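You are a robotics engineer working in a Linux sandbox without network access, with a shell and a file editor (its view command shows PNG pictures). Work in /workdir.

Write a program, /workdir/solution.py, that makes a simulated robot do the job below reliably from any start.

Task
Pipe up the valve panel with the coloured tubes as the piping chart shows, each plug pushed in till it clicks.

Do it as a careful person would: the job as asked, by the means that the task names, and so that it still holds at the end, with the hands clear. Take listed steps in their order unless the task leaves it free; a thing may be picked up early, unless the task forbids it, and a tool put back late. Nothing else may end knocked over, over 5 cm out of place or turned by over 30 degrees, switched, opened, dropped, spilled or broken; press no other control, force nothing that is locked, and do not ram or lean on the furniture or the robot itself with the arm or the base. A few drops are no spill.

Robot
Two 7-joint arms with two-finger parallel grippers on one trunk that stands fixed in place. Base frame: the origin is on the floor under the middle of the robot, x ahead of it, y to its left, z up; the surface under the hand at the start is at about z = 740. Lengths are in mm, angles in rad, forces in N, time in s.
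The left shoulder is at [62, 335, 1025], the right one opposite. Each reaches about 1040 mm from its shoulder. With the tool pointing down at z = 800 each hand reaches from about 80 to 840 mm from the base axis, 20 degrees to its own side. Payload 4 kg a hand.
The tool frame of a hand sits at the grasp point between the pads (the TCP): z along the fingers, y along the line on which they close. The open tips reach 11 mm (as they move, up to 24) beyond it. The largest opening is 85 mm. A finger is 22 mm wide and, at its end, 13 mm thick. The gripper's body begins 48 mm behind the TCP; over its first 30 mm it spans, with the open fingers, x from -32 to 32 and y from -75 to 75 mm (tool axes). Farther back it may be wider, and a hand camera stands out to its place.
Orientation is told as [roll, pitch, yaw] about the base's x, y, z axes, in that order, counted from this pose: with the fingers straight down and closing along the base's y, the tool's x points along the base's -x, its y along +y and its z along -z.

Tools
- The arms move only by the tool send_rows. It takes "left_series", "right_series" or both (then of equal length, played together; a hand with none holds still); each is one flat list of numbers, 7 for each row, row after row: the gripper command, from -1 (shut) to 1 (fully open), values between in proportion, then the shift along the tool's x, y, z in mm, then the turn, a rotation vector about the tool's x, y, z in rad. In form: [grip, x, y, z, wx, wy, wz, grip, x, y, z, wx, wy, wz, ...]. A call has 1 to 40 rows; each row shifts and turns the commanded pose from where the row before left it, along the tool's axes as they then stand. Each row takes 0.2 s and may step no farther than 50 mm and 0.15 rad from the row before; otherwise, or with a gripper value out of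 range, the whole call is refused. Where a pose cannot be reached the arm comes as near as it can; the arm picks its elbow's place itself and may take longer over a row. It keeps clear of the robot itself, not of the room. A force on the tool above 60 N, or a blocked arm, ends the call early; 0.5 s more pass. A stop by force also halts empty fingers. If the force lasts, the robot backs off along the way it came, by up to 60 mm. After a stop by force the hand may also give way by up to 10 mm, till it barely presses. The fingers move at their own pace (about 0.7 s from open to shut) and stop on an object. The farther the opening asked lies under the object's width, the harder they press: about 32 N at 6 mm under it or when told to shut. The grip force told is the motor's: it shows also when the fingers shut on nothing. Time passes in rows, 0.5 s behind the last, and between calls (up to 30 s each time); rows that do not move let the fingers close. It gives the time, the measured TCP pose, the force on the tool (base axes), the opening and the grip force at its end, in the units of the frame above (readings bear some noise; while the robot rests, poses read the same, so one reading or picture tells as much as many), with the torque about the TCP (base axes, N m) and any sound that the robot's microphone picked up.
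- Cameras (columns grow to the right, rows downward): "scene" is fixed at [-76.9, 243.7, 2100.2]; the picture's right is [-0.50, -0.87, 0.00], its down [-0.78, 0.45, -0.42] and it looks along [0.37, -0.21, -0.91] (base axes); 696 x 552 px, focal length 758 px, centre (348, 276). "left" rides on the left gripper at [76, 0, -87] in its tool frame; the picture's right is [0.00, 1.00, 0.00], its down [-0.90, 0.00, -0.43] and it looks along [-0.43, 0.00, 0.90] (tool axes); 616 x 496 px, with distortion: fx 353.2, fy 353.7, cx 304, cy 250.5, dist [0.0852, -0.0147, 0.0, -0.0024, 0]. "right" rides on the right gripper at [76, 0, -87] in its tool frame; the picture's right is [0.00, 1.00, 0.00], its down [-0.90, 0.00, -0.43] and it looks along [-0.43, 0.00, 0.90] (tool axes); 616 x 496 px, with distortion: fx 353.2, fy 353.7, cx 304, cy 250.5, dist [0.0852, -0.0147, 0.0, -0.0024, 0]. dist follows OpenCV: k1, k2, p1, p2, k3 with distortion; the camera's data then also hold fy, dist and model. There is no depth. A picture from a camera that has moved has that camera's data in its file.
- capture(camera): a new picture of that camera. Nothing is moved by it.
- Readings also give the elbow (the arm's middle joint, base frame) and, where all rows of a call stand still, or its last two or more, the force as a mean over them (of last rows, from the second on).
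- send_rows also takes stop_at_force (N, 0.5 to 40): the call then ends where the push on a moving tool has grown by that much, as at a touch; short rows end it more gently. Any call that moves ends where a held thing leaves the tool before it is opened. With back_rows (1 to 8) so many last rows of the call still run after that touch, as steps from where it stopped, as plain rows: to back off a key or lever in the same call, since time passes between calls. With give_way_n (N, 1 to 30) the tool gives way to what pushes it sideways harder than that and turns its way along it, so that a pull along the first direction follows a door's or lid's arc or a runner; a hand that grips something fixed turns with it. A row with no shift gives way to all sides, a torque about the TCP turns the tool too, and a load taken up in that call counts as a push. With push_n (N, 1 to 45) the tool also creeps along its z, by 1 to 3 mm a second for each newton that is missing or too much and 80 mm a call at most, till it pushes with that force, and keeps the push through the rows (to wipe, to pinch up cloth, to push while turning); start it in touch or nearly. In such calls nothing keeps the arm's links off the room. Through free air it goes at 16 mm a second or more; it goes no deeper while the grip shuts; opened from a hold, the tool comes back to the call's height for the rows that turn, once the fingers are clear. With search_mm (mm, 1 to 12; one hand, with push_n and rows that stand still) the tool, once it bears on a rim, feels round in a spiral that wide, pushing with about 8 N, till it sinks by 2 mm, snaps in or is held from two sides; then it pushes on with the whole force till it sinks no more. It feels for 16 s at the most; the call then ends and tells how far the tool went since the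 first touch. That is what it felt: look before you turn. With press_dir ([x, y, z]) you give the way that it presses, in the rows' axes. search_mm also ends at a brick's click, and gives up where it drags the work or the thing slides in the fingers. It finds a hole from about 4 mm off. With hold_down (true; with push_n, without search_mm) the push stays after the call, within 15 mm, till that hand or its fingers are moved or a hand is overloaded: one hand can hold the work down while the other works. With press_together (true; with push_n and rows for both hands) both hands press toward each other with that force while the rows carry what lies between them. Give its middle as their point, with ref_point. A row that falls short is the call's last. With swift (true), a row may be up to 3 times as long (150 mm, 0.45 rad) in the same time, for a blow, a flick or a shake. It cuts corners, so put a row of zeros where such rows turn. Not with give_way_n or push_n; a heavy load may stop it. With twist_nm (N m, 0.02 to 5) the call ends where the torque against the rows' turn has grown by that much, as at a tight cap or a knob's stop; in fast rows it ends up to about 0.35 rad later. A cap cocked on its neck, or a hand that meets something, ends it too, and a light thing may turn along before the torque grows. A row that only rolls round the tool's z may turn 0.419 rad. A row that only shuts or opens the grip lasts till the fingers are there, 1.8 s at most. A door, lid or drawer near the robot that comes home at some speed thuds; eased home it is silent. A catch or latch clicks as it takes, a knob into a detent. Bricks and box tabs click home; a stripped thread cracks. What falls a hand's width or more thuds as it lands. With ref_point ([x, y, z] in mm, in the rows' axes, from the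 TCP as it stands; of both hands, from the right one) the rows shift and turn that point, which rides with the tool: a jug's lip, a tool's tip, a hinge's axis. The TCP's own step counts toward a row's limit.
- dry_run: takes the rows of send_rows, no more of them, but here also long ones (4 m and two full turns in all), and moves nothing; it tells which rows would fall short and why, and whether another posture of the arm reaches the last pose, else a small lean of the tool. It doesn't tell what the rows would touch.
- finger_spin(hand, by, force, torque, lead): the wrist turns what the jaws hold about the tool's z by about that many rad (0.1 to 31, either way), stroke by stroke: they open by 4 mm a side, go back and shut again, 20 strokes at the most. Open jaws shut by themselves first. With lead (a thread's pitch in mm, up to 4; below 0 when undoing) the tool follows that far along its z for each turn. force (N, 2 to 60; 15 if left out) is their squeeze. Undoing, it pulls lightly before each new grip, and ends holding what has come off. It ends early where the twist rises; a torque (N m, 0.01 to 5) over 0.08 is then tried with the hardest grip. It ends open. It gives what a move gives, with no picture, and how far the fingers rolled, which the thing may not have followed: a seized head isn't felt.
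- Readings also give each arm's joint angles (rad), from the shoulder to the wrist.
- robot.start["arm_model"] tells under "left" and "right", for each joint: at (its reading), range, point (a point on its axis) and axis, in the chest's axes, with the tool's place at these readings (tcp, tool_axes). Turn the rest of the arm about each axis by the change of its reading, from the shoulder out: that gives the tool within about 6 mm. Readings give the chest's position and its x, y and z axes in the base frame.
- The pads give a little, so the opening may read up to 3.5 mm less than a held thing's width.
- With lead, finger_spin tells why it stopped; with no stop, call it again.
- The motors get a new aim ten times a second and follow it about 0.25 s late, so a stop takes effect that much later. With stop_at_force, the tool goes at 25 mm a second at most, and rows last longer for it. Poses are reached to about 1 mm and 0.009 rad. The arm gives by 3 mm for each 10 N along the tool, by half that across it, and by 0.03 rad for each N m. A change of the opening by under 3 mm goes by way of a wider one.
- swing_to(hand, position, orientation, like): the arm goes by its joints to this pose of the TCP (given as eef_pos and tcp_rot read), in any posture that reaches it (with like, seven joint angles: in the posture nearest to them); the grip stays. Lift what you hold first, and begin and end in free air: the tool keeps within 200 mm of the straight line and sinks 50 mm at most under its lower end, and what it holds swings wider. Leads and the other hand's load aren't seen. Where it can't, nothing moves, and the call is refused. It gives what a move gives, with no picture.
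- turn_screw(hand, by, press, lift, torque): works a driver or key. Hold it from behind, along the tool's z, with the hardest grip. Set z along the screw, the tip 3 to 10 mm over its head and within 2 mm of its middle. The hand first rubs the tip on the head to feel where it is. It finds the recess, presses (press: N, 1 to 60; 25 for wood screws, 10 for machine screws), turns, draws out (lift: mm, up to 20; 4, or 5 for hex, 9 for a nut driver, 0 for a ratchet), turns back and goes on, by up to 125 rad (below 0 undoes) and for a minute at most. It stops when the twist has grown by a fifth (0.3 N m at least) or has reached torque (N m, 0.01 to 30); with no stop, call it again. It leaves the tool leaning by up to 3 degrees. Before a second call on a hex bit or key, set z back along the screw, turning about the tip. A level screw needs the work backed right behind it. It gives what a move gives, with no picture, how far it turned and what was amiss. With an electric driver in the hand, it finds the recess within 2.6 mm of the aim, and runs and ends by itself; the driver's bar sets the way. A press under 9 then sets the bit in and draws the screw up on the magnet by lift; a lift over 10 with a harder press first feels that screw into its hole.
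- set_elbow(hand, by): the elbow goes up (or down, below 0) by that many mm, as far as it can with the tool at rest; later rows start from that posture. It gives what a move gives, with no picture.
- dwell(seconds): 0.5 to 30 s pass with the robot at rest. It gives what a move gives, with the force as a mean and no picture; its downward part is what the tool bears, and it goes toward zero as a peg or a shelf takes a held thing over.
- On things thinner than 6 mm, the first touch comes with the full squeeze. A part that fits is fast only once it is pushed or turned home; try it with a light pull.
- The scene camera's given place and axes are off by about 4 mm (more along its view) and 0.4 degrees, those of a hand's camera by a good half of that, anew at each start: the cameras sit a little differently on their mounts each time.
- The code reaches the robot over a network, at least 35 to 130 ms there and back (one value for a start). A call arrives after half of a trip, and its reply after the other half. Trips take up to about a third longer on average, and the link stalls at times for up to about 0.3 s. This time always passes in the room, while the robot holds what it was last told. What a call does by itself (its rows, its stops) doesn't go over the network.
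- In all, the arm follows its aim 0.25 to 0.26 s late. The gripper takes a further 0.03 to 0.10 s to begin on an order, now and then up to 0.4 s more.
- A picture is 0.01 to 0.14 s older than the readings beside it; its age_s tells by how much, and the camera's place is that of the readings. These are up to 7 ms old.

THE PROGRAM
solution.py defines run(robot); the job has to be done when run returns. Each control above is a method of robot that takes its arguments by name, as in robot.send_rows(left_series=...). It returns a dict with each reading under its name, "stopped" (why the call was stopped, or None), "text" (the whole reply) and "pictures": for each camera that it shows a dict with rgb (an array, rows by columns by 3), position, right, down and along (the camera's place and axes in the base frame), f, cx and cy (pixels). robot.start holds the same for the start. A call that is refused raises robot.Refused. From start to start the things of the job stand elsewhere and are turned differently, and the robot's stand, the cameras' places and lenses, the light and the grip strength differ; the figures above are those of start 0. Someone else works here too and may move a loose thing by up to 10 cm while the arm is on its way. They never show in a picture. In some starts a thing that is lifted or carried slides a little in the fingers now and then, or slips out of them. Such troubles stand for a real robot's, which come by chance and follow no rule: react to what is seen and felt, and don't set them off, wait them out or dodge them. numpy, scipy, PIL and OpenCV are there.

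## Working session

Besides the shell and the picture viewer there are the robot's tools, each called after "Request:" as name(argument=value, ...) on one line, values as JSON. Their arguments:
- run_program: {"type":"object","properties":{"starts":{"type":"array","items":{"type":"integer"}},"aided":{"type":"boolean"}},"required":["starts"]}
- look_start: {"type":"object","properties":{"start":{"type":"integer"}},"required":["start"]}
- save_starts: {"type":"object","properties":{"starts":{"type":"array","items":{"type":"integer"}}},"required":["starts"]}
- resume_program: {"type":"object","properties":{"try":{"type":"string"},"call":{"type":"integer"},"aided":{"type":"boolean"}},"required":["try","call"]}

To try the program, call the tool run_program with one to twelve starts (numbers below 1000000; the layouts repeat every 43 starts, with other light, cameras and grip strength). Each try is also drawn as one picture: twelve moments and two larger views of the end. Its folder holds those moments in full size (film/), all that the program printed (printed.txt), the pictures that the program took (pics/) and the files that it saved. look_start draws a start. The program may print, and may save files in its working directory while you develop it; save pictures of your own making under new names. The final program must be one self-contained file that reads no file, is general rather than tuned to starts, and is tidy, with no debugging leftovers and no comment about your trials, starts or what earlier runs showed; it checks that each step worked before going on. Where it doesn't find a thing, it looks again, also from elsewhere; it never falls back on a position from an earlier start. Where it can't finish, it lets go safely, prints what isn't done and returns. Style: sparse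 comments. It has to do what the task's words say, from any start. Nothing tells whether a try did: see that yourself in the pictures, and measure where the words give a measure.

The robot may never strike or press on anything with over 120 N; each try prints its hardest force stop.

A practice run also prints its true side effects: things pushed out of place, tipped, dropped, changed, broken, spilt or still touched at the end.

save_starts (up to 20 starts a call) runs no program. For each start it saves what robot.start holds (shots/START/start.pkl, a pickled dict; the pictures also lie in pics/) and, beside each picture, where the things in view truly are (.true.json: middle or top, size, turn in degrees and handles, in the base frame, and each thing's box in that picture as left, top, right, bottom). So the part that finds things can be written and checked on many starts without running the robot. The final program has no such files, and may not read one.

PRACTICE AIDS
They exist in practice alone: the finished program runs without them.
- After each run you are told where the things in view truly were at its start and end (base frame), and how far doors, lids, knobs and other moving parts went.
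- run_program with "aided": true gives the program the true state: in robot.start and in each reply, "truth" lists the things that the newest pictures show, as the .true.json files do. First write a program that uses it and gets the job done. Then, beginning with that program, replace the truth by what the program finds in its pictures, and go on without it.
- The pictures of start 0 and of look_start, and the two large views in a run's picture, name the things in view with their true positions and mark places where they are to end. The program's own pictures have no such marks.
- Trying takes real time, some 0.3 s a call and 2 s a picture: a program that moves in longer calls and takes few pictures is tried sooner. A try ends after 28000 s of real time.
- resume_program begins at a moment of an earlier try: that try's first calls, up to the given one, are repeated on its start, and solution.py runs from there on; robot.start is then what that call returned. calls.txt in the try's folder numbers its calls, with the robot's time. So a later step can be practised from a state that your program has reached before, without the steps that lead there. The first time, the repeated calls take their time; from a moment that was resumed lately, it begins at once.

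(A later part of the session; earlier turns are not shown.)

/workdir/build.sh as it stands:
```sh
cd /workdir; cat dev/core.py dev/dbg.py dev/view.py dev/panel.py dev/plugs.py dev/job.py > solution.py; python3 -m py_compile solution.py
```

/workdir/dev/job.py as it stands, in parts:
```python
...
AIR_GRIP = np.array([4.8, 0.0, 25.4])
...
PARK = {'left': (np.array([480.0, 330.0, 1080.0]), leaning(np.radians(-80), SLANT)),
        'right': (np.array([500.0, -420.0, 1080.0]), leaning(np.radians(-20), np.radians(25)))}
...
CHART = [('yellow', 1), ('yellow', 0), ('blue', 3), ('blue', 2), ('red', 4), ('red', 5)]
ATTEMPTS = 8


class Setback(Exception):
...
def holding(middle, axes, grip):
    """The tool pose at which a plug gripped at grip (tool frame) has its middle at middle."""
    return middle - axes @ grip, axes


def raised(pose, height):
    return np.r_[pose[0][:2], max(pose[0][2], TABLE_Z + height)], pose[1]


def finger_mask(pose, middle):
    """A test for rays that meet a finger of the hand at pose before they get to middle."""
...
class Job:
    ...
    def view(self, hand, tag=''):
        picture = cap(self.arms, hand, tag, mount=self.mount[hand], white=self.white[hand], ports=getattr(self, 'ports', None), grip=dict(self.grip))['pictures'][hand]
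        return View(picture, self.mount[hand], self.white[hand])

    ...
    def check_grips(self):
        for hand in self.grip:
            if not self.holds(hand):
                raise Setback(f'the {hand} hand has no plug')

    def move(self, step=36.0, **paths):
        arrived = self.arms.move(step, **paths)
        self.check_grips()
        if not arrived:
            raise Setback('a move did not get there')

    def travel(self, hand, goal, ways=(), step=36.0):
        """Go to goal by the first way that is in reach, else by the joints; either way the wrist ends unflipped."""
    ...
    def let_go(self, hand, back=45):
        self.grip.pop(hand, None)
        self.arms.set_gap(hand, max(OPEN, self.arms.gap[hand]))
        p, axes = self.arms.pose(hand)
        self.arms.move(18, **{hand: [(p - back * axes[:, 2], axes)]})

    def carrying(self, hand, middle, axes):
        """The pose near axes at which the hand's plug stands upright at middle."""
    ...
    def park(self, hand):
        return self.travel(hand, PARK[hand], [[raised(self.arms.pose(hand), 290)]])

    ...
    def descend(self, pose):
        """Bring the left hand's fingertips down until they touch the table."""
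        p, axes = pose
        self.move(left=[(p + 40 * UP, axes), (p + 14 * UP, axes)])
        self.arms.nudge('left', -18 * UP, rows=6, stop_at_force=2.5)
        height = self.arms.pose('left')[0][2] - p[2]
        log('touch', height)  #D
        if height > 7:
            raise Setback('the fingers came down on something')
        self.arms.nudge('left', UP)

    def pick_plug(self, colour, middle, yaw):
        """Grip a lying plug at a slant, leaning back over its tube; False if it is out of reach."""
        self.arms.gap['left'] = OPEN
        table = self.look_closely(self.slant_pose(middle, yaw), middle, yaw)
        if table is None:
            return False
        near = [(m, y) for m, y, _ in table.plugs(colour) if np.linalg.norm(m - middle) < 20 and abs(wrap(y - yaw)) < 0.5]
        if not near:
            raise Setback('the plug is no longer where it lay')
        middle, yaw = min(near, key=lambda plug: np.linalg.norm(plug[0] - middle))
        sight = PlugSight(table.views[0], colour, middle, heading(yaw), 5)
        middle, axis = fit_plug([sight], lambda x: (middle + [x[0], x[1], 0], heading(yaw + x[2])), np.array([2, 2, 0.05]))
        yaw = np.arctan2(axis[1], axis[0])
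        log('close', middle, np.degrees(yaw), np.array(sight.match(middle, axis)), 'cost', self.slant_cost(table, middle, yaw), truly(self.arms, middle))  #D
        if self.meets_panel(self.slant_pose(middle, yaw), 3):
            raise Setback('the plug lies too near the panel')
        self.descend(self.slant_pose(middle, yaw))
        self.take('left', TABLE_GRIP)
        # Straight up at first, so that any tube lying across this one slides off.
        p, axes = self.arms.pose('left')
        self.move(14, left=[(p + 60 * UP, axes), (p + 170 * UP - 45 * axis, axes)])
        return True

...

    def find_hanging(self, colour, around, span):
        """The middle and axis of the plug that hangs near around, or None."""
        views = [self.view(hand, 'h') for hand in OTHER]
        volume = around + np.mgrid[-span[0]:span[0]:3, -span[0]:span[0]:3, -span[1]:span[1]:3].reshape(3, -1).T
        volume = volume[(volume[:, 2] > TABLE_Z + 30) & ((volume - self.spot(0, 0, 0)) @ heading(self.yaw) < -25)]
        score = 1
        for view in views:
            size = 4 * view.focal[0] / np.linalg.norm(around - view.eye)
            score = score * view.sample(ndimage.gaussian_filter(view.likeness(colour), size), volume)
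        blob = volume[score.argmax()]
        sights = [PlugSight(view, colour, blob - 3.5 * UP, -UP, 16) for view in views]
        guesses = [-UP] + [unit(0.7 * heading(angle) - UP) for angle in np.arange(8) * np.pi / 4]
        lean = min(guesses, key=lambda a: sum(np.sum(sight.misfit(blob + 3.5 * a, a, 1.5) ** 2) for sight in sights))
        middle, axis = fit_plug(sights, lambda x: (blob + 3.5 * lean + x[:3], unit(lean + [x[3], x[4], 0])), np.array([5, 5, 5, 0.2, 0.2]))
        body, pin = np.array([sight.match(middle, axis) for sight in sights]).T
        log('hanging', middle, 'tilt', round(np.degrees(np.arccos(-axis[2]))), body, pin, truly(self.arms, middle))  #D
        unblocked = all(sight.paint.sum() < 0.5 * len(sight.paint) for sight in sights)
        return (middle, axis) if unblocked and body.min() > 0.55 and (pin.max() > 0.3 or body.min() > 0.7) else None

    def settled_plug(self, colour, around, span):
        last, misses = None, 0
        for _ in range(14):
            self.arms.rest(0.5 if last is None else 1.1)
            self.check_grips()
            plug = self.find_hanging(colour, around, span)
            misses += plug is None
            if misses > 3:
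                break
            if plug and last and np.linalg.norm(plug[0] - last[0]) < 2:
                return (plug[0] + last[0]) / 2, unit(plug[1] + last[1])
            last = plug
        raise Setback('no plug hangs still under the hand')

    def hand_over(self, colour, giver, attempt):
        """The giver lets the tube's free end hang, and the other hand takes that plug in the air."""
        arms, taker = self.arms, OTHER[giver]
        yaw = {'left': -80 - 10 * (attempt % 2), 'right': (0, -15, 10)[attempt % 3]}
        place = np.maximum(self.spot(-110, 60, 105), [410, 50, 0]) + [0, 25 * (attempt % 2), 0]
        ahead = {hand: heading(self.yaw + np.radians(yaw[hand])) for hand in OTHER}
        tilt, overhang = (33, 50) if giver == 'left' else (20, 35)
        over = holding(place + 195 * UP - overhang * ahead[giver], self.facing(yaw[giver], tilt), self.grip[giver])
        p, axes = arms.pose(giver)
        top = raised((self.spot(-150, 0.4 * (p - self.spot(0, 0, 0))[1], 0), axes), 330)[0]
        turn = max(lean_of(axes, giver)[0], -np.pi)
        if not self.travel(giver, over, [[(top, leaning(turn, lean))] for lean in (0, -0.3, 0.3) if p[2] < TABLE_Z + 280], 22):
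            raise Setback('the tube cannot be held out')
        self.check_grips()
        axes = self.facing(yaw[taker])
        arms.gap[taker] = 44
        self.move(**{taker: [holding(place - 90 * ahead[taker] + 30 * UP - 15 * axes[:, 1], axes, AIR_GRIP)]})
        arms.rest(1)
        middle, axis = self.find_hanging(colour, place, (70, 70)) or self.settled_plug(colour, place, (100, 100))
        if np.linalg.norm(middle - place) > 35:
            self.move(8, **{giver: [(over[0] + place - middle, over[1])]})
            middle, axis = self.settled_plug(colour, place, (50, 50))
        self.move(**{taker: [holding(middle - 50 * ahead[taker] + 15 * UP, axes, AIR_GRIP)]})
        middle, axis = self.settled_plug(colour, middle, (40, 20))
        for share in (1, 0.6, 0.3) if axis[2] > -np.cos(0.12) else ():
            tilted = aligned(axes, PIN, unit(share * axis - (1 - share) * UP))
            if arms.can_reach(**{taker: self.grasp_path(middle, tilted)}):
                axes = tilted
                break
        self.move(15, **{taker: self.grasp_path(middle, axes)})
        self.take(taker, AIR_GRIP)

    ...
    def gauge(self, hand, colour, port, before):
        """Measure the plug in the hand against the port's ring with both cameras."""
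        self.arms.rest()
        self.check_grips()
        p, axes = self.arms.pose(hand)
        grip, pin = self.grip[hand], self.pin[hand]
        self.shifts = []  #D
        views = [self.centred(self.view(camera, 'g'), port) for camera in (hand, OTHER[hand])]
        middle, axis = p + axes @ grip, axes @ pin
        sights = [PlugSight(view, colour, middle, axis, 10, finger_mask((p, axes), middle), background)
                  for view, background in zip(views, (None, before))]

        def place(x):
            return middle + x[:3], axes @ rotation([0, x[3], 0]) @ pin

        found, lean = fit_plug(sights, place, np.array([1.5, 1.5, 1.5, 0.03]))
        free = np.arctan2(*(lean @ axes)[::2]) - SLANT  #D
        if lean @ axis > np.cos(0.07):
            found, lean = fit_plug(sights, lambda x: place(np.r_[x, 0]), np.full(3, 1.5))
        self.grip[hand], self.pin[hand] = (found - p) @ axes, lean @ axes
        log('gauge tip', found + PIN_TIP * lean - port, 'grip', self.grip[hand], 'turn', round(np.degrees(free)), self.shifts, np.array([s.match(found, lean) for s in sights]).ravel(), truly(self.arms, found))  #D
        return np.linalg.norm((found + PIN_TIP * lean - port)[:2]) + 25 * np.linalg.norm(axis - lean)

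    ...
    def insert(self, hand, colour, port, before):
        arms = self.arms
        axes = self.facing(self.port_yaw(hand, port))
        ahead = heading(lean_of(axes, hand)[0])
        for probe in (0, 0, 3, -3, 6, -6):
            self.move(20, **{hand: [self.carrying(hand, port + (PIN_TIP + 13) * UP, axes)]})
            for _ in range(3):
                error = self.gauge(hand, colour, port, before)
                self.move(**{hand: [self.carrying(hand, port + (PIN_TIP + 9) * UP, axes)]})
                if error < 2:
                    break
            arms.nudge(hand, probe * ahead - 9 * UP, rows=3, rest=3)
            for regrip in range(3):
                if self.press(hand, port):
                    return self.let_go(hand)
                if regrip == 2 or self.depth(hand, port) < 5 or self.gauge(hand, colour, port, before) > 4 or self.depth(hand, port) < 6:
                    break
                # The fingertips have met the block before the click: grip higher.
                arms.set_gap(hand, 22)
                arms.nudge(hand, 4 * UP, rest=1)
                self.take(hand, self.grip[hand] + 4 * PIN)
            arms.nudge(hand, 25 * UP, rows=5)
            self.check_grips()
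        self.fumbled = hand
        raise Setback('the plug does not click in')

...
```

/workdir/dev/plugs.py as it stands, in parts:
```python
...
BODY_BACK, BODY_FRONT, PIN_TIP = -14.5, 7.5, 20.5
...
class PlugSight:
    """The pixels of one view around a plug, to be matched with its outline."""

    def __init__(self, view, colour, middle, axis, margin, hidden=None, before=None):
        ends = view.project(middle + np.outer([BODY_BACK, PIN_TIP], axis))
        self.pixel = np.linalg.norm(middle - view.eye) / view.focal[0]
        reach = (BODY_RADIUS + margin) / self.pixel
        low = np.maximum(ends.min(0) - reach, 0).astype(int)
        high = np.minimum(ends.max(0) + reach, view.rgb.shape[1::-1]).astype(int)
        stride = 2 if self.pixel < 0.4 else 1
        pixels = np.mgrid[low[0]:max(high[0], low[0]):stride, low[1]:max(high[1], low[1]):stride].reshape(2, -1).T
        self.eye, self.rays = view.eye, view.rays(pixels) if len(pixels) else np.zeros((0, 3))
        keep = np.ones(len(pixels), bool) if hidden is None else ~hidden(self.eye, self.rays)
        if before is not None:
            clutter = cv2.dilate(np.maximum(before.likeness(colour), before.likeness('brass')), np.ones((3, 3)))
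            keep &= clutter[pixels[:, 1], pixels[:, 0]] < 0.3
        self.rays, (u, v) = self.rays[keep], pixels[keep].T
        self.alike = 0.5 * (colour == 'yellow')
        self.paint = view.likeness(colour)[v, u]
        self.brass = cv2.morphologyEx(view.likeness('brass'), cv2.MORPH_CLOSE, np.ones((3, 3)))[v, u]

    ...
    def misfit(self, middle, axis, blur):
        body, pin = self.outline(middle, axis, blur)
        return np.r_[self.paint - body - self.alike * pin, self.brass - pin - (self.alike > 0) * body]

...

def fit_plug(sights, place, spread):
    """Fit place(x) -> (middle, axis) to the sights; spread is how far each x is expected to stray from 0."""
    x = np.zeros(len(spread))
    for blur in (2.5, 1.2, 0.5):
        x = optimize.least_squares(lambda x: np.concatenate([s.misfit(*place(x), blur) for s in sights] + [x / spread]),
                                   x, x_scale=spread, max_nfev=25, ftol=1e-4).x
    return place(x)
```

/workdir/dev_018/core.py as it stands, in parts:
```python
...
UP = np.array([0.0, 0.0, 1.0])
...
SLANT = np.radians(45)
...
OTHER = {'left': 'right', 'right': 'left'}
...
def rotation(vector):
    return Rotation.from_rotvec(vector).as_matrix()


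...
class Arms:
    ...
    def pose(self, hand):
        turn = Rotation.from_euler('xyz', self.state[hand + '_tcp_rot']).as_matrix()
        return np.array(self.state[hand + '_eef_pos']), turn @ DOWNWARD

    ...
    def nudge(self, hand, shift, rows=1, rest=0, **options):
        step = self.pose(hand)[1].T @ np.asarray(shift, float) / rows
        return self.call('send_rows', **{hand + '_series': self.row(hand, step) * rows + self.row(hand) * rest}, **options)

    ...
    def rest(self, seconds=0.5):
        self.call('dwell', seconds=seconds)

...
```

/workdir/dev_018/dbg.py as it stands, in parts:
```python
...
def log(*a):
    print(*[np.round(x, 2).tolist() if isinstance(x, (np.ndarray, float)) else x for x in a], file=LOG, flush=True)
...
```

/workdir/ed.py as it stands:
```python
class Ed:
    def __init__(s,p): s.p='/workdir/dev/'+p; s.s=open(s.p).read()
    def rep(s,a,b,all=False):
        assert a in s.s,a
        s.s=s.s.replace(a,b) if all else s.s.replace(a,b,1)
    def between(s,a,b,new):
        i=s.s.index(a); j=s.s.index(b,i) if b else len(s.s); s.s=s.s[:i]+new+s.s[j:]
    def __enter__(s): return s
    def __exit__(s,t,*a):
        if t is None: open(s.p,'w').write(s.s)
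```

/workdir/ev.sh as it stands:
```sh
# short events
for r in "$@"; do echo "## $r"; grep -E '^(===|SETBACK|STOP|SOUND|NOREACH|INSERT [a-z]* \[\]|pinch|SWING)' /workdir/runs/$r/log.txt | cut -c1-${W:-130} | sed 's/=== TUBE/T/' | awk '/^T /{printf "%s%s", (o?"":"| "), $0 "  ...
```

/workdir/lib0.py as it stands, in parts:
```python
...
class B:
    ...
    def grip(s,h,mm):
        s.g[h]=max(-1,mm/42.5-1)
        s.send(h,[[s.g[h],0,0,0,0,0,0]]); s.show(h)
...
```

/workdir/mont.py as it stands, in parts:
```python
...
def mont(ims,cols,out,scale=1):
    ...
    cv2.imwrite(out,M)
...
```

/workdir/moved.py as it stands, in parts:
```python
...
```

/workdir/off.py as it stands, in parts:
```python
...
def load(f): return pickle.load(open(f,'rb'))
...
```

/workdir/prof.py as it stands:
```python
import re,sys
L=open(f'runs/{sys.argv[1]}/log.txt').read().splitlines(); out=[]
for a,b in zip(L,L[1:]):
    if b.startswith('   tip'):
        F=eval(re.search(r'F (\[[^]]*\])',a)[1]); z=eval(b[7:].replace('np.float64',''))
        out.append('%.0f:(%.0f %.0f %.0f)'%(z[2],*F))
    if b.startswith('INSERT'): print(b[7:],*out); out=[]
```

```bash
cd /workdir && cp -r dev dev_019 && cat > /tmp/e.py <<'EOF'
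import sys; sys.path.insert(0,'/workdir')
from ed import Ed
with Ed('plugs.py') as e:
    e.rep("margin, hidden=None, before=None):","margin, hidden=None, before=None, weights=(1, 1)):")
    e.rep("        self.alike = 0.5 * (colour == 'yellow')\n","        self.weights, self.alike = weights, 0.5 * (colour == 'yellow')\n")
    e.rep("        return np.r_[self.paint - body - self.alike * pin, self.brass - pin - (self.alike > 0) * body]",
          "        return np.r_[self.weights[0] * (self.paint - body - self.alike * pin),\n                     self.weights[1] * (self.brass - pin - (self.alike > 0) * body)]")
    e.between("def fit_plug",None,'''def fit_plug(sights, place, spread, start=None):
    """Fit place(x) -> (middle, axis) to the sights, and tell the misfit; x is expected to stray from 0 by spread."""
    x = np.zeros(len(spread)) if start is None else np.array(start, float)
    for blur in (2.5, 1.2, 0.5):
        fit = optimize.least_squares(lambda x: np.concatenate([s.misfit(*place(x), blur) for s in sights] + [x / spread]),
                                     x, x_scale=spread, max_nfev=25, ftol=1e-4)
        x = fit.x
    return (*place(x), fit.cost)
''')
with Ed('job.py') as e:
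    e.rep("middle, axis = fit_plug([sight]","middle, axis, _ = fit_plug([sight]")
    e.between("        self.arms.nudge('left', -18 * UP","    def pick_plug",'''        for _ in range(3):
            self.arms.nudge('left', (p[2] - 4 - self.arms.pose('left')[0][2]) * UP, rows=6, stop_at_force=2.5)
            height = self.arms.pose('left')[0][2] - p[2]
            log('touch', height)  #D
            if height < 3:
                break
        if height > 7:
            raise Setback('the fingers came down on something')
        self.arms.nudge('left', UP)

''')
    e.between("    def find_hanging","        volume = around",'''    def find_hanging(self, colour, views, around, span):
        """The middle and axis of the plug that hangs near around, or None."""
''')
    e.rep("middle, axis = fit_plug(sights, lambda x: (blob","middle, axis, _ = fit_plug(sights, lambda x: (blob")
    e.between("    def settled_plug","    def hand_over",'''    def settled_plug(self, colour, around, span):
        """Wait until the hanging plug has stopped swinging; its middle, its axis and the views of it."""
        last, misses = None, 0
        for _ in range(16):
            self.arms.rest(0.5 if last is None else 1.1)
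            self.check_grips()
            views = [self.view(hand, 'h') for hand in OTHER]
            plug = self.find_hanging(colour, views, around, span)
            misses += plug is None
            if misses > 4:
                break
            if plug and last and np.linalg.norm(plug[0] - last[0]) < 2 and plug[1] @ last[1] > np.cos(0.15):
                return (*plug, views)
            last = plug
        raise Setback('no plug hangs still under the hand')

''')
    e.between("        middle, axis = self.find_hanging(colour, place, (70, 70))","        for share in (1, 0.6",'''        middle = (self.find_hanging(colour, [self.view(hand, 'h') for hand in OTHER], place, (70, 70))
                  or self.settled_plug(colour, place, (100, 100)))[0]
        if np.linalg.norm(middle - place) > 35:
            self.move(8, **{giver: [(over[0] + place - middle, over[1])]})
            middle = self.settled_plug(colour, place, (50, 50))[0]
        # A view from aside and one from the front together show which way the plug leans.
        self.move(**{taker: [holding(middle - 55 * ahead[taker] + 15 * UP - 60 * axes[:, 1], axes, AIR_GRIP)]})
        middle, axis, views = self.settled_plug(colour, middle, (45, 20))
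        self.move(**{taker: [holding(middle - 50 * ahead[taker] + 15 * UP, axes, AIR_GRIP)]})
        arms.rest()
        middle, axis = (self.find_hanging(colour, views + [self.view(taker, 'f')], middle, (12, 12))
                        or self.settled_plug(colour, middle, (40, 20))[:2])
''')
    e.between("        sights = [PlugSight(view, colour, middle, axis, 10, finger_mask","        self.grip[hand], self.pin[hand] = (found",'''        hidden = finger_mask((p, axes), middle)
        sights = [PlugSight(views[0], colour, middle, axis, 10, hidden, weights=(0.3, 0.3)),
                  PlugSight(views[1], colour, middle, axis, 10, hidden, before, weights=(1, 2))]

        def place(x):
            return middle + x[:3], axes @ rotation([0, x[3], 0]) @ pin

        found, lean, misfit = fit_plug(sights, lambda x: place(np.r_[x, 0]), np.full(3, 1.7))
        turned = min((fit_plug(sights, place, np.array([1.7, 1.7, 1.7, 0.15]), [0, 0, 0, turn]) for turn in (-0.3, 0.3)), key=lambda fit: fit[2])
        free = np.arctan2(*(turned[1] @ axes)[::2]) - SLANT  #D
        if turned[2] < 0.8 * misfit:
            found, lean, _ = turned
''')
    e.rep("        return np.linalg.norm((found + PIN_TIP * lean - port)[:2])",'''        if not -0.65 < np.arctan2(*self.pin[hand][::2]) - SLANT < ASKEW[hand]:
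            self.fumbled = hand
            raise Setback('the plug sits askew in the hand')
        return np.linalg.norm((found + PIN_TIP * lean - port)[:2])''')
    e.rep("ATTEMPTS = 8\n","# How much farther a hand may lean to right its plug before its camera comes too low.\nASKEW = {'left': 0.2, 'right': 0.38}\nATTEMPTS = 8\n")
    e.rep("        return self.travel(hand, PARK[hand], [[raised(self.arms.pose(hand), 290)]])",'''        p, axes = self.arms.pose(hand)
        outward = np.array([0, np.copysign(150, PARK[hand][0][1]), 0])
        ways = [[raised((p, axes), 290)], [raised((p, axes), 180), raised((p + outward, axes), 200), raised((p + outward, axes), 290)]]
        return self.travel(hand, PARK[hand], ways)''')
EOF
python3 /tmp/e.py && sh build.sh && grep -n "raised(arms.pose(hand), 300)" dev/job.py
```

```text
526:            arms.move(25, **{hand: [raised(arms.pose(hand), 300)] for hand in OTHER})
```

Request:
run_program(starts=[5,6,9,10,12,14], aided=true)

```text
start 5: the program ran to its end; ended at 919 s after 823 calls; force stops 0; side effects: none; picture: runs/020_start5/film.png
truly, at the start (base frame, mm): yellow tube middle [301.0, 0.0, 743.0]; yellow plug middle [308.0, 143.0, 746.0], turned -110.0 degrees; yellow plug middle [295.0, -144.0, 746.0], turned -124.0 degrees; yellow tube middle [340.0, 33.0, 743.0]; yellow plug middle [347.0, 176.0, 746.0], turned -111.0 degrees; yellow plug middle [333.0, -110.0, 746.0], turned -124.0 degrees; blue tube middle [351.0, -92.0, 743.0]; blue plug middle [364.0, 51.0, 746.0], turned -134.0 degrees; blue plug middle [338.0, -235.0, 746.0], turned -72.0 degrees; blue tube middle [417.0, -31.0, 743.0]; blue plug middle [442.0, 110.0, 746.0], turned -139.0 degrees; blue plug middle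 [392.0, -173.0, 746.0], turned -77.0 degrees; red tube middle [409.0, -151.0, 743.0]; red plug middle [436.0, -11.0, 746.0], turned -113.0 degrees; red plug middle [381.0, -292.0, 746.0], turned -133.0 degrees; red tube middle [477.0, -2.0, 743.0]
truly, at the end (base frame, mm): yellow tube middle [592.0, 49.0, 819.0]; yellow plug middle [639.0, 56.0, 793.0], turned -78.0 degrees; yellow plug middle [544.0, 108.0, 793.0], turned -89.0 degrees; yellow tube middle [613.0, 50.0, 832.0]; yellow plug middle [636.0, 112.0, 793.0], turned -78.0 degrees; yellow plug middle [547.0, 52.0, 793.0], turned -93.0 degrees; blue tube middle [617.0, -62.0, 835.0]; blue plug middle [552.0, -60.0, 793.0], turned 78.0 degrees; blue plug middle [642.0, 0.0, 793.0], turned 103.0 degrees; blue tube middle [596.0, -63.0, 821.0]; blue plug middle [644.0, -56.0, 793.0], turned -77.0 degrees; blue plug middle [550.0, -4.0, 793.0], turned -99.0 degrees; red tube middle [613.0, -208.0, 830.0]; red plug middle [557.0, -172.0, 793.0], turned 72.0 degrees; red plug middle [650.0, -167.0, 793.0], turned 103.0 degrees; red tube middle [611.0, -152.0, 832.0]

start 6: the program ran to its end; ended at 881 s after 770 calls; force stops 0; side effects: none; picture: runs/020_start6/film.png
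truly, at the start (base frame, mm): yellow tube middle [352.0, -110.0, 743.0]; yellow plug middle [351.0, 34.0, 746.0], turned -107.0 degrees; yellow plug middle [353.0, -253.0, 746.0], turned -120.0 degrees; yellow tube middle [381.0, -49.0, 743.0]; yellow plug middle [389.0, 94.0, 746.0], turned -111.0 degrees; yellow plug middle [372.0, -193.0, 746.0], turned -124.0 degrees; blue tube middle [423.0, -172.0, 743.0]; blue plug middle [420.0, -28.0, 746.0], turned -128.0 degrees; blue plug middle [427.0, -315.0, 746.0], turned -66.0 degrees; blue tube middle [481.0, 15.0, 743.0]; blue plug middle [492.0, 158.0, 746.0], turned -134.0 degrees; blue plug middle [469.0, -129.0, 746.0], turned -72.0 degrees; red tube middle [451.0, -114.0, 743.0]; red plug middle [436.0, 29.0, 746.0], turned -96.0 degrees; red plug middle [466.0, -257.0, 746.0], turned -116.0 degrees; red tube middle [503.0, -116.0, 743.0]
truly, at the end (base frame, mm): yellow tube middle [652.0, -46.0, 821.0]; yellow plug middle [700.0, -43.0, 793.0], turned -83.0 degrees; yellow plug middle [612.0, 19.0, 793.0], turned -106.0 degrees; yellow tube middle [673.0, -47.0, 832.0]; yellow plug middle [704.0, 13.0, 793.0], turned -83.0 degrees; yellow plug middle [608.0, -37.0, 793.0], turned -109.0 degrees; blue tube middle [666.0, -158.0, 833.0]; blue plug middle [601.0, -149.0, 793.0], turned 65.0 degrees; blue plug middle [697.0, -99.0, 793.0], turned 97.0 degrees; blue tube middle [645.0, -158.0, 821.0]; blue plug middle [693.0, -155.0, 793.0], turned -83.0 degrees; blue plug middle [605.0, -93.0, 793.0], turned -112.0 degrees; red tube middle [649.0, -247.0, 832.0]; red plug middle [598.0, -205.0, 793.0], turned 66.0 degrees; red plug middle [690.0, -211.0, 793.0], turned 96.0 degrees; red tube middle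 [645.0, -303.0, 831.0]

start 9: the program ran to its end; ended at 876 s after 744 calls; force stops 0; side effects: none; picture: runs/020_start9/film.png
truly, at the start (base frame, mm): yellow tube middle [291.0, -82.0, 743.0]; yellow plug middle [286.0, 61.0, 746.0], turned -106.0 degrees; yellow plug middle [296.0, -225.0, 746.0], turned -120.0 degrees; yellow tube middle [397.0, 132.0, 746.0]; yellow plug middle [460.0, 260.0, 746.0], turned 161.0 degrees; yellow plug middle [313.0, 16.0, 747.0], turned -44.0 degrees; blue tube middle [339.0, -14.0, 743.0]; blue plug middle [315.0, 127.0, 746.0], turned -90.0 degrees; blue plug middle [363.0, -156.0, 746.0], turned -58.0 degrees; blue tube middle [391.0, 110.0, 743.0]; blue plug middle [382.0, 253.0, 746.0], turned -90.0 degrees; blue plug middle [404.0, -33.0, 746.0], turned -55.0 degrees; red tube middle [471.0, -143.0, 743.0]; red plug middle [446.0, -2.0, 746.0], turned -92.0 degrees; red plug middle [496.0, -284.0, 746.0], turned -110.0 degrees; red tube middle [428.0, 17.0, 743.0]
truly, at the end (base frame, mm): yellow tube middle [615.0, 75.0, 833.0]; yellow plug middle [642.0, 136.0, 793.0], turned -81.0 degrees; yellow plug middle [548.0, 81.0, 793.0], turned -94.0 degrees; yellow tube middle [596.0, 76.0, 822.0]; yellow plug middle [641.0, 80.0, 793.0], turned -141.0 degrees; yellow plug middle [550.0, 138.0, 793.0], turned -32.0 degrees; blue tube middle [610.0, -37.0, 836.0]; blue plug middle [639.0, 24.0, 793.0], turned -95.0 degrees; blue plug middle [546.0, -30.0, 793.0], turned -104.0 degrees; blue tube middle [590.0, -36.0, 819.0]; blue plug middle [638.0, -32.0, 793.0], turned -81.0 degrees; blue plug middle [547.0, 26.0, 793.0], turned -98.0 degrees; red tube middle [598.0, -182.0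, 830.0]; red plug middle [544.0, -142.0, 793.0], turned 69.0 degrees; red plug middle [636.0, -144.0, 793.0], turned 100.0 degrees; red tube middle [596.0, -127.0, 833.0]

start 10: the program ran to its end; ended at 842 s after 746 calls; force stops 0; side effects: none; picture: runs/020_start10/film.png
truly, at the start (base frame, mm): yellow tube middle [321.0, -78.0, 743.0]; yellow plug middle [337.0, 65.0, 746.0], turned -92.0 degrees; yellow plug middle [305.0, -221.0, 746.0], turned -134.0 degrees; yellow tube middle [280.0, 112.0, 743.0]; yellow plug middle [278.0, 256.0, 746.0], turned -107.0 degrees; yellow plug middle [282.0, -31.0, 746.0], turned -120.0 degrees; blue tube middle [332.0, 23.0, 743.0]; blue plug middle [316.0, 166.0, 746.0], turned -117.0 degrees; blue plug middle [348.0, -119.0, 746.0], turned -67.0 degrees; blue tube middle [366.0, 126.0, 743.0]; blue plug middle [370.0, 270.0, 746.0], turned -131.0 degrees; blue plug middle [362.0, -17.0, 746.0], turned -69.0 degrees; red tube middle [463.0, -89.0, 743.0]; red plug middle [444.0, 53.0, 746.0], turned -94.0 degrees; red plug middle [481.0, -232.0, 746.0], turned -114.0 degrees; red tube middle [428.0, 95.0, 743.0]
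truly, at the end (base frame, mm): yellow tube middle [552.0, 130.0, 820.0]; yellow plug middle [599.0, 135.0, 793.0], turned -80.0 degrees; yellow plug middle [506.0, 190.0, 793.0], turned -89.0 degrees; yellow tube middle [573.0, 131.0, 836.0]; yellow plug middle [598.0, 191.0, 793.0], turned -79.0 degrees; yellow plug middle [507.0, 134.0, 793.0], turned -89.0 degrees; blue tube middle [574.0, 18.0, 832.0]; blue plug middle [600.0, 80.0, 793.0], turned -78.0 degrees; blue plug middle [508.0, 22.0, 793.0], turned -95.0 degrees; blue tube middle [554.0, 18.0, 820.0]; blue plug middle [600.0, 23.0, 793.0], turned -79.0 degrees; blue plug middle [508.0, 78.0, 793.0], turned -92.0 degrees; red tube middle [564.0, -71.0, 833.0]; red plug middle [509.0, -34.0, 793.0], turned 80.0 degrees; red plug middle [601.0, -33.0, 793.0], turned 90.0 degrees; red tube middle [565.0, -127.0, 828.0]

start 12: the program ran to its end; ended at 863 s after 721 calls; force stops 0; side effects: none; picture: runs/020_start12/film.png
truly, at the start (base frame, mm): yellow tube middle [353.0, -141.0, 743.0]; yellow plug middle [348.0, 2.0, 746.0], turned -106.0 degrees; yellow plug middle [358.0, -285.0, 746.0], turned -119.0 degrees; yellow tube middle [370.0, -79.0, 743.0]; yellow plug middle [362.0, 65.0, 746.0], turned -105.0 degrees; yellow plug middle [378.0, -222.0, 746.0], turned -118.0 degrees; blue tube middle [412.0, -162.0, 743.0]; blue plug middle [414.0, -19.0, 746.0], turned -130.0 degrees; blue plug middle [410.0, -306.0, 746.0], turned -68.0 degrees; blue tube middle [451.0, 0.0, 743.0]; blue plug middle [454.0, 144.0, 746.0], turned -113.0 degrees; blue plug middle [448.0, -143.0, 746.0], turned -69.0 degrees; red tube middle [436.0, -103.0, 743.0]; red plug middle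 [426.0, 40.0, 746.0], turned -98.0 degrees; red plug middle [445.0, -247.0, 746.0], turned -118.0 degrees; red tube middle [516.0, -73.0, 743.0]
truly, at the end (base frame, mm): yellow tube middle [649.0, -81.0, 823.0]; yellow plug middle [607.0, -16.0, 793.0], turned 73.0 degrees; yellow plug middle [696.0, -76.0, 793.0], turned 98.0 degrees; yellow tube middle [669.0, -81.0, 833.0]; yellow plug middle [699.0, -20.0, 793.0], turned -83.0 degrees; yellow plug middle [604.0, -72.0, 793.0], turned -111.0 degrees; blue tube middle [664.0, -192.0, 837.0]; blue plug middle [599.0, -184.0, 793.0], turned 69.0 degrees; blue plug middle [694.0, -132.0, 793.0], turned 98.0 degrees; blue tube middle [643.0, -192.0, 821.0]; blue plug middle [691.0, -188.0, 793.0], turned -82.0 degrees; blue plug middle [602.0, -128.0, 793.0], turned -113.0 degrees; red tube middle [649.0, -281.0, 832.0]; red plug middle [597.0, -240.0, 793.0], turned 68.0 degrees; red plug middle [689.0, -244.0, 793.0], turned 98.0 degrees; red tube middle [647.0, -336.0, 826.0]

start 14: the program ran to its end; ended at 961 s after 838 calls; force stops 0; side effects: none; picture: runs/020_start14/film.png
truly, at the start (base frame, mm): yellow tube middle [342.0, 7.0, 743.0]; yellow plug middle [343.0, 151.0, 746.0], turned -108.0 degrees; yellow plug middle [340.0, -136.0, 746.0], turned -121.0 degrees; yellow tube middle [374.0, 125.0, 743.0]; yellow plug middle [356.0, 267.0, 746.0], turned -98.0 degrees; yellow plug middle [391.0, -18.0, 746.0], turned -179.0 degrees; blue tube middle [400.0, -71.0, 743.0]; blue plug middle [407.0, 73.0, 746.0], turned -152.0 degrees; blue plug middle [392.0, -214.0, 746.0], turned -9.0 degrees; blue tube middle [444.0, 37.0, 743.0]; blue plug middle [442.0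, 181.0, 746.0], turned -129.0 degrees; blue plug middle [445.0, -106.0, 746.0], turned -67.0 degrees; red tube middle [517.0, -67.0, 743.0]; red plug middle [489.0, 74.0, 746.0], turned 81.0 degrees; red plug middle [545.0, -208.0, 746.0], turned 141.0 degrees; red tube middle [502.0, 77.0, 743.0]
truly, at the end (base frame, mm): yellow tube middle [670.0, 121.0, 829.0]; yellow plug middle [702.0, 180.0, 793.0], turned -113.0 degrees; yellow plug middle [606.0, 131.0, 793.0], turned -98.0 degrees; yellow tube middle [650.0, 123.0, 820.0]; yellow plug middle [698.0, 124.0, 793.0], turned -84.0 degrees; yellow plug middle [610.0, 187.0, 793.0], turned -95.0 degrees; blue tube middle [663.0, 10.0, 838.0]; blue plug middle [598.0, 19.0, 793.0], turned 75.0 degrees; blue plug middle [694.0, 69.0, 793.0], turned 97.0 degrees; blue tube middle [643.0, 10.0, 822.0]; blue plug middle [602.0, 75.0, 793.0], turned 76.0 degrees; blue plug middle [690.0, 13.0, 793.0], turned 95.0 degrees; red tube middle [645.0, -77.0, 822.0]; red plug middle [686.0, -43.0, 793.0], turned -83.0 degrees; red plug middle [594.0, -37.0, 793.0], turned -110.0 degrees; red tube middle [640.0, -135.0, 828.0]
```

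```bash
cd /workdir && sh ev.sh 020_start5 020_start6 020_start9 020_start10 020_start12 020_start14; cat runs/020_start*/printed.txt | head; python3 moved.py 020_start5 020_start6 020_start9 020_start10 020_start12 020_start14 | head -20
```

```text
## 020_start5
| T 6 red t74 | T 5 red t200 | 
pinch [472.8, -105.99, 746.5] 2.3 shift [-37.57, -55.57, 0.0]
| T 3 blue t366 | T 4 blue t485 | 
SETBACK t537 no plug hangs still under the hand [14.9, 44.2]
| T 1 yellow t642 | 
SETBACK t687 no plug hangs still under the hand [15.0, 44.1]
| T 2 yellow t786 | 
## 020_start6
| T 6 red t78 | 
NOREACH left [438.0, 9.0, 765.0] [-84.0, -45.0] left hand would fall short: row 8 (row 8: joint 6 at its end (1 is at the shoulder
| T 5 red t204 | 
NOREACH left [438.0, 8.0, 765.0] [-84.0, -45.0] left hand would fall short: row 8 (row 8: joint 6 at its end (1 is at the shoulder
| T 3 blue t326 | 
NOREACH left [419.0, -50.0, 765.0] [-92.0, -45.0] left hand would fall short: row 8, 9 (row 8: joint 6 at its end (1 is at the sho
SETBACK t372 no plug hangs still under the hand [14.7, 44.0]
| T 4 blue t477 | 
NOREACH left [417.0, -48.0, 765.0] [-92.0, -45.0] left hand would fall short: row 8, 9 (row 8: joint 6 at its end (1 is at the sho
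| T 1 yellow t607 | T 2 yellow t730 | 
INSERT right []

## 020_start9
| T 6 red t74 | T 5 red t206 | T 3 blue t337 | 
SETBACK t386 no plug hangs still under the hand [15.0, 44.0]
| T 4 blue t491 | T 1 yellow t614 | T 2 yellow t741 | 
## 020_start10
| T 6 red t73 | T 5 red t194 | 
pinch [475.8, -193.25, 746.5] 3.8 shift [-62.1, 12.0, -0.0]
| T 3 blue t355 | T 4 blue t471 | T 1 yellow t602 | T 2 yellow t718 | 
## 020_start12
| T 6 red t76 | T 5 red t214 | T 3 blue t343 | T 4 blue t473 | 
NOREACH left [413.0, -37.0, 765.0] [-92.0, -45.0] left hand would fall short: row 8, 9 (row 8: joint 6 at its end (1 is at the sho
| T 1 yellow t602 | T 2 yellow t728 | 
## 020_start14
| T 6 red t74 | T 5 red t200 | 
NOREACH left [494.0, 54.0, 765.0] [-80.0, -45.0] left hand would fall short: row 8, 9 (row 8: joint 6 at its end (1 is at the shou
NOREACH left [493.0, 54.0, 765.0] [-80.0, -45.0] left hand would fall short: row 8, 9 (row 8: joint 6 at its end (1 is at the shou
pinch [496.16, 35.1, 746.5] 2.0 shift [2.08, 60.79, 0.0]
STOP t290 stopped in row 10 (right hand): the held thing left the tool; the commanded pose is now the measured one
SETBACK t290 the right hand has no plug [14.9, 0.0]
| T 3 blue t397 | 
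STOP t419 stopped in row 10 (left hand): the held thing left the tool; the commanded pose is now the measured one
SETBACK t419 the left hand has no plug [0.2, 23.6]
| T 4 blue t555 | T 1 yellow t677 | T 2 yellow t797 | 
STOP t846 stopped in row 9 (right hand): the held thing left the tool; the commanded pose is now the measured one
SETBACK t846 the right hand has no plug [15.1, 0.0]

020_start5 [('c032_left_t', 'red', 62)]
020_start6 []
020_start9 []
020_start10 [('c034_left_t', 'red', 45)]
020_start12 []
020_start14 [('c036_left_t', 'red', 60)]
```

```bash
cd /workdir && for a in "5 515 538" "5 665 688" "6 350 373" "9 365 387"; do set -- $a; echo "start $1"; awk -v a=$2 -v b=$3 '/^  t[0-9]/{t=substr($1,2)+0} t>=a&&t<=b' runs/020_start$1/log.txt | grep -E '^(hanging|pic c[0-9]*_right)' | paste - - | cut -c1-150; done
```

```text
start 5
pic c074_right_h	hanging [419.17, 63.2, 837.31] tilt 18 [0.58, 0.82] [0.0, 0.46] TRUE [7.8, -15.2, 1.7] tilt 2
pic c076_right_h	hanging [424.34, 63.86, 838.18] tilt 3 [0.79, 0.73] [0.0, 0.73] TRUE [-3.3, -10.9, 0.8] tilt 3
pic c078_right_h	hanging [439.55, 59.8, 839.06] tilt 51 [0.5, 0.65] [0.0, 0.34] TRUE [-7.5, 5.2, -1.1] tilt 6
pic c080_right_h	hanging [435.91, 48.5, 835.73] tilt 64 [0.54, 0.33] [0.0, 0.0] TRUE [-3.9, -1.5, 3.3] tilt 2
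pic c082_right_h	hanging [435.81, 48.58, 835.79] tilt 64 [0.54, 0.32] [0.0, 0.0] TRUE [-3.8, -1.6, 3.2] tilt 2
pic c084_right_h	hanging [435.82, 48.48, 835.77] tilt 64 [0.54, 0.32] [0.0, 0.0] TRUE [-3.8, -1.5, 3.2] tilt 2
pic c086_right_h	hanging [435.83, 48.4, 835.67] tilt 64 [0.54, 0.32] [0.0, 0.0] TRUE [-3.8, -1.4, 3.3] tilt 2
start 5
pic c109_right_h	hanging [433.86, 64.03, 836.87] tilt 7 [0.9, 0.89] [0.57, 0.79] TRUE [-3.9, -3.0, 0.1] tilt 5
pic c111_right_h	hanging [436.42, 46.78, 836.84] tilt 3 [0.86, 0.5] [0.32, 0.74] TRUE [-1.4, -0.8, 1.2] tilt 1
pic c113_right_h	hanging [436.43, 46.79, 836.85] tilt 3 [0.86, 0.5] [0.3, 0.75] TRUE [-1.4, -0.8, 1.2] tilt 1
pic c115_right_h	hanging [436.45, 46.79, 836.84] tilt 3 [0.86, 0.5] [0.31, 0.74] TRUE [-1.4, -0.8, 1.2] tilt 1
pic c117_right_h	hanging [436.42, 46.78, 836.86] tilt 3 [0.86, 0.5] [0.32, 0.74] TRUE [-1.4, -0.8, 1.1] tilt 1
pic c119_right_h	hanging [436.44, 46.78, 836.85] tilt 3 [0.86, 0.5] [0.31, 0.74] TRUE [-1.4, -0.8, 1.1] tilt 1
start 6
pic c045_right_h	hanging [496.73, 66.03, 838.25] tilt 8 [0.7, 0.73] [0.0, 0.63] TRUE [4.3, 1.0, -2.3] tilt 5
pic c047_right_h	hanging [500.73, 48.12, 836.05] tilt 57 [0.54, 0.58] [0.0, 0.03] TRUE [-2.7, -1.1, 1.0] tilt 1
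pic c049_right_h	hanging [500.71, 48.11, 836.05] tilt 57 [0.54, 0.58] [0.0, 0.04] TRUE [-2.7, -1.1, 1.0] tilt 1
pic c051_right_h	hanging [500.76, 48.13, 836.04] tilt 57 [0.54, 0.58] [0.0, 0.03] TRUE [-2.8, -1.1, 1.0] tilt 1
pic c053_right_h	hanging [500.93, 48.16, 836.03] tilt 57 [0.54, 0.58] [0.0, 0.03] TRUE [-2.9, -1.2, 1.0] tilt 1
pic c055_right_h	hanging [500.85, 48.14, 836.05] tilt 57 [0.54, 0.58] [0.0, 0.03] TRUE [-2.8, -1.1, 1.0] tilt 1
start 9
pic c051_right_h	hanging [428.72, 85.79, 838.18] tilt 4 [0.84, 0.79] [0.0, 0.56] TRUE [-0.7, -15.8, 0.8] tilt 3
pic c053_right_h	hanging [433.06, 81.84, 837.48] tilt 5 [0.83, 0.72] [0.16, 0.66] TRUE [-3.1, -7.8, 0.5] tilt 4
pic c055_right_h	hanging [433.88, 74.57, 836.0] tilt 6 [0.86, 0.44] [0.0, 0.62] TRUE [-2.9, -11.6, 3.0] tilt 1
pic c057_right_h	hanging [436.42, 62.49, 835.93] tilt 62 [0.58, 0.54] [0.0, 0.0] TRUE [-3.4, -1.5, 3.1] tilt 1
pic c059_right_h	hanging [436.44, 62.51, 835.89] tilt 62 [0.58, 0.55] [0.0, 0.0] TRUE [-3.4, -1.5, 3.1] tilt 1
pic c061_right_h	hanging [436.42, 62.51, 835.94] tilt 62 [0.58, 0.54] [0.0, 0.0] TRUE [-3.4, -1.5, 3.1] tilt 1
pic c063_right_h	hanging [436.45, 62.52, 835.89] tilt 62 [0.57, 0.54] [0.0, 0.0] TRUE [-3.5, -1.5, 3.1] tilt 1
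```

```bash
cd /workdir && python3 - <<'EOF'
import pickle,glob,cv2
from mont import mont
ims=[]
for r,n in (('5',82),('5',111),('6',47),('9',57),('10',15),('12',15)):
    f=glob.glob(f'runs/020_start{r}/c{n:03d}_*.pkl')[0]
    ims.append(list(pickle.load(open(f,'rb'))['pictures'].values())[0]['rgb'][...,::-1].copy())
mont(ims,3,'v/a.png',0.8)
EOF
```

```text
(no output)
```

View /workdir/v/a.png

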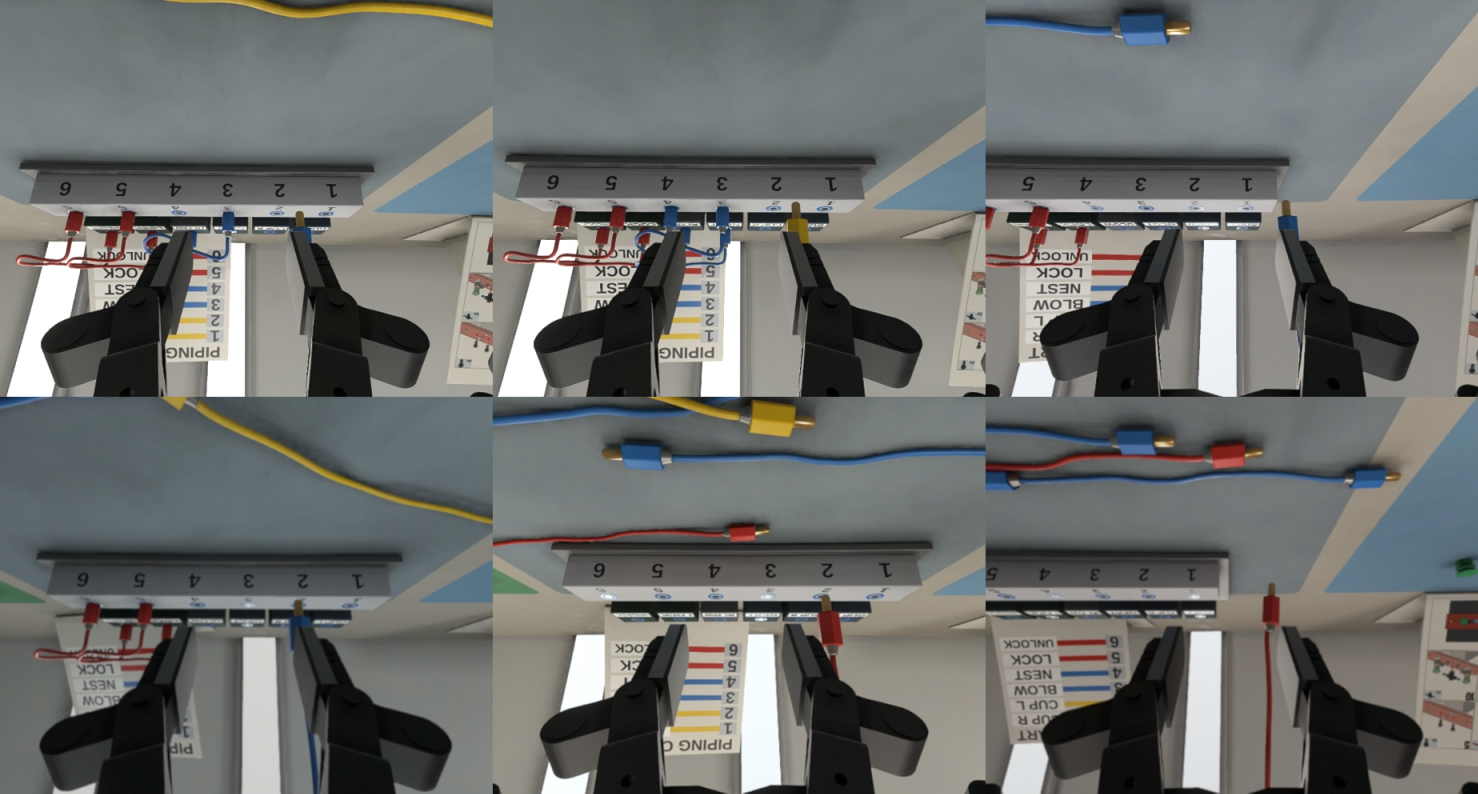

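```bash
cd /workdir && cat > /tmp/e.py <<'EOF'
import sys; sys.path.insert(0,'/workdir')
from ed import Ed
with Ed('job.py') as e:
    e.rep("middle - 55 * ahead[taker] + 15 * UP - 60 * axes[:, 1]","middle - 50 * ahead[taker] + 48 * UP - 60 * axes[:, 1]")
    e.rep("place - 90 * ahead[taker] + 30 * UP - 15 * axes[:, 1]","place - 90 * ahead[taker] + 55 * UP - 15 * axes[:, 1]")
EOF
python3 /tmp/e.py && sh build.sh; for r in 5 6 9 10 12 14; do grep -A1 '_f$' runs/020_start$r/log.txt | grep hanging | awk '{print $6"/"$NF}' | tr '\n' ' '; echo -n ' | '; grep -B3 '^INSERT\|^gauge' runs/020_start$r/log.txt | grep '^gauge' | sed 's/.* turn \(-*[0-9]*\) .*tilt \(.*\)/\1\/\2/' | tr '\n' ' '; echo; done; grep -B4 -A4 'INSERT right \[\]' runs/020_start6/log.txt | cut -c1-150; grep -E '^(gauge|INSERT|===)' runs/020_start6/log.txt | tail -6 | cut -c1-200; python3 prof.py 020_start6 | tail -4
```

```text
0/2 1/90 1/1 1/2 0/1 1/1  | 0/1 -2/1 1/1 3/0 3/0 1/1 2/1 5/3 4/3 1/0 1/1 -2/1 0/1 4/1 2/1 -1/1 -3/1 -2/0 -1/1 
1/90 1/2 1/1 1/2 1/1 1/1  | 3/90 1/90 -1/1 0/1 3/1 1/2 0/1 0/1 -1/1 0/1 6/1 4/0 3/0 1/0 0/1 2/1 2/1 3/1 
2/1 1/90 2/1 2/1 3/2 3/1  | 4/1 4/1 3/2 -2/0 0/0 3/0 4/0 1/1 1/1 5/2 2/1 0/1 -1/1 2/2 3/2 1/1 -3/1 
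2/90 2/2 2/1 0/2 1/2 1/1  | -1/90 -1/90 1/90 1/90 9/6 -1/4 -1/1 -2/1 2/1 -4/0 2/0 1/1 2/1 0/1 2/1 -2/1 
1/90 1/2 1/1 3/1 1/1 0/1  | 4/90 1/90 -1/1 -4/1 2/1 -1/0 0/0 2/1 2/1 -1/1 -4/1 3/1 2/1 2/1 3/1 2/1 
15/90 1/1 1/1 1/2 2/2 1/1 2/1 1/1  | 4/90 1/90 0/90 3/1 0/1 0/2 0/1 5/0 3/1 1/1 2/1 0/1 -4/2 1/2 1/2 -3/1 
  t839.6 r [592.8, -30.7, 829.0] [-20, 45] F [-1.54, -0.61, 8.52] o 13.0 q [0.8, 0.8, -0.0, 1.7, 1.3, 0.8, 0.9] ez 1303
   tip [0, 0, 0.5]
  t841.0 r [592.7, -30.6, 828.9] [-20, 46] F [-1.0, -1.7, 12.15] o 13.0 q [0.8, 0.9, -0.0, 1.7, 1.3, 0.8, 0.9] ez 1299
   tip [0, 0, 0.5]
INSERT right []
  t842.2 r [589.2, -30.1, 829.9] [-20, 45] F [0.04, 0.38, 1.78] o 13.0 q [0.8, 0.8, -0.0, 1.7, 1.3, 0.8, 0.9] ez 1307
  t843.8 r [591.3, -29.8, 854.8] [-20, 45] F [0.2, 0.2, 0.2] o 13.0 q [0.8, 0.8, -0.1, 1.7, 1.2, 0.8, 1.0] ez 1320
  t844.7 r [592.1, -32.8, 843.0] [-20, 45] F [0.3, -0.3, -0.4] o 13.0 q [0.8, 0.8, -0.0, 1.7, 1.3, 0.8, 0.9] ez 1311
  t845.8 l [554.6, 106.9, 913.2] [-79, 45] F [-0.06, 0.04, 0.03] o 23.9 q [0.0, 0.6, 0.0, 1.8, -1.1, 0.9, -1.0] ez 1369
gauge tip [2.49, -2.65, 10.72] grip [5.39, -1.32, 27.56] turn 0 [[0.6, -0.4, 1], [-0.2, 1.1, 1]] [0.92, 0.86, 0.74, 0.72] TRUE [-1.0, 0.8, -1.2] tilt 1
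gauge tip [0.65, 0.17, 9.41] grip [4.04, 0.13, 27.19] turn 2 [[0.2, 0.1, 1], [-0.1, 1.2, 1]] [0.92, 0.82, 0.69, 0.68] TRUE [-1.2, 1.0, -0.9] tilt 1
INSERT right []
gauge tip [-1.27, -1.83, 11.85] grip [5.8, -0.47, 29.07] turn 2 [[-2.6, 1.2, 1], [-0.1, 1.2, 1]] [0.87, 0.82, 0.76, 0.67] TRUE [-1.3, 0.9, -0.4] tilt 1
gauge tip [0.53, 0.38, 9.59] grip [5.71, -0.99, 28.44] turn 3 [[-1.0, 0.5, 1], [-0.2, 1.1, 1]] [0.93, 0.83, 0.74, 0.65] TRUE [-1.1, 0.7, -1.1] tilt 1
INSERT right ['heard: snap']
right ['heard: snap'] 0:(0 0 0) -2:(1 2 1) -5:(-1 0 3) -6:(-2 -0 4) -6:(-2 0 6) -8:(-2 -1 9) -8:(0 0 11) -13:(2 2 9)
left ['heard: snap'] 1:(-0 -0 -0) -0:(1 1 2) -4:(0 2 3) -5:(-0 1 3) -6:(-1 1 5) -7:(-2 1 7) -8:(-1 1 8) -8:(-0 0 10) -8:(-2 0 12) -13:(0 0 11)
right [] 1:(-0 -0 2) 0:(-1 0 6) 0:(-2 -1 9) 0:(-1 -2 12)
right ['heard: snap'] -2:(0 -0 -0) -4:(2 0 1) -6:(-2 -1 4) -7:(1 1 3) -9:(-1 -1 7) -9:(-1 0 8) -10:(-1 -0 11) -13:(-1 0 10)
```

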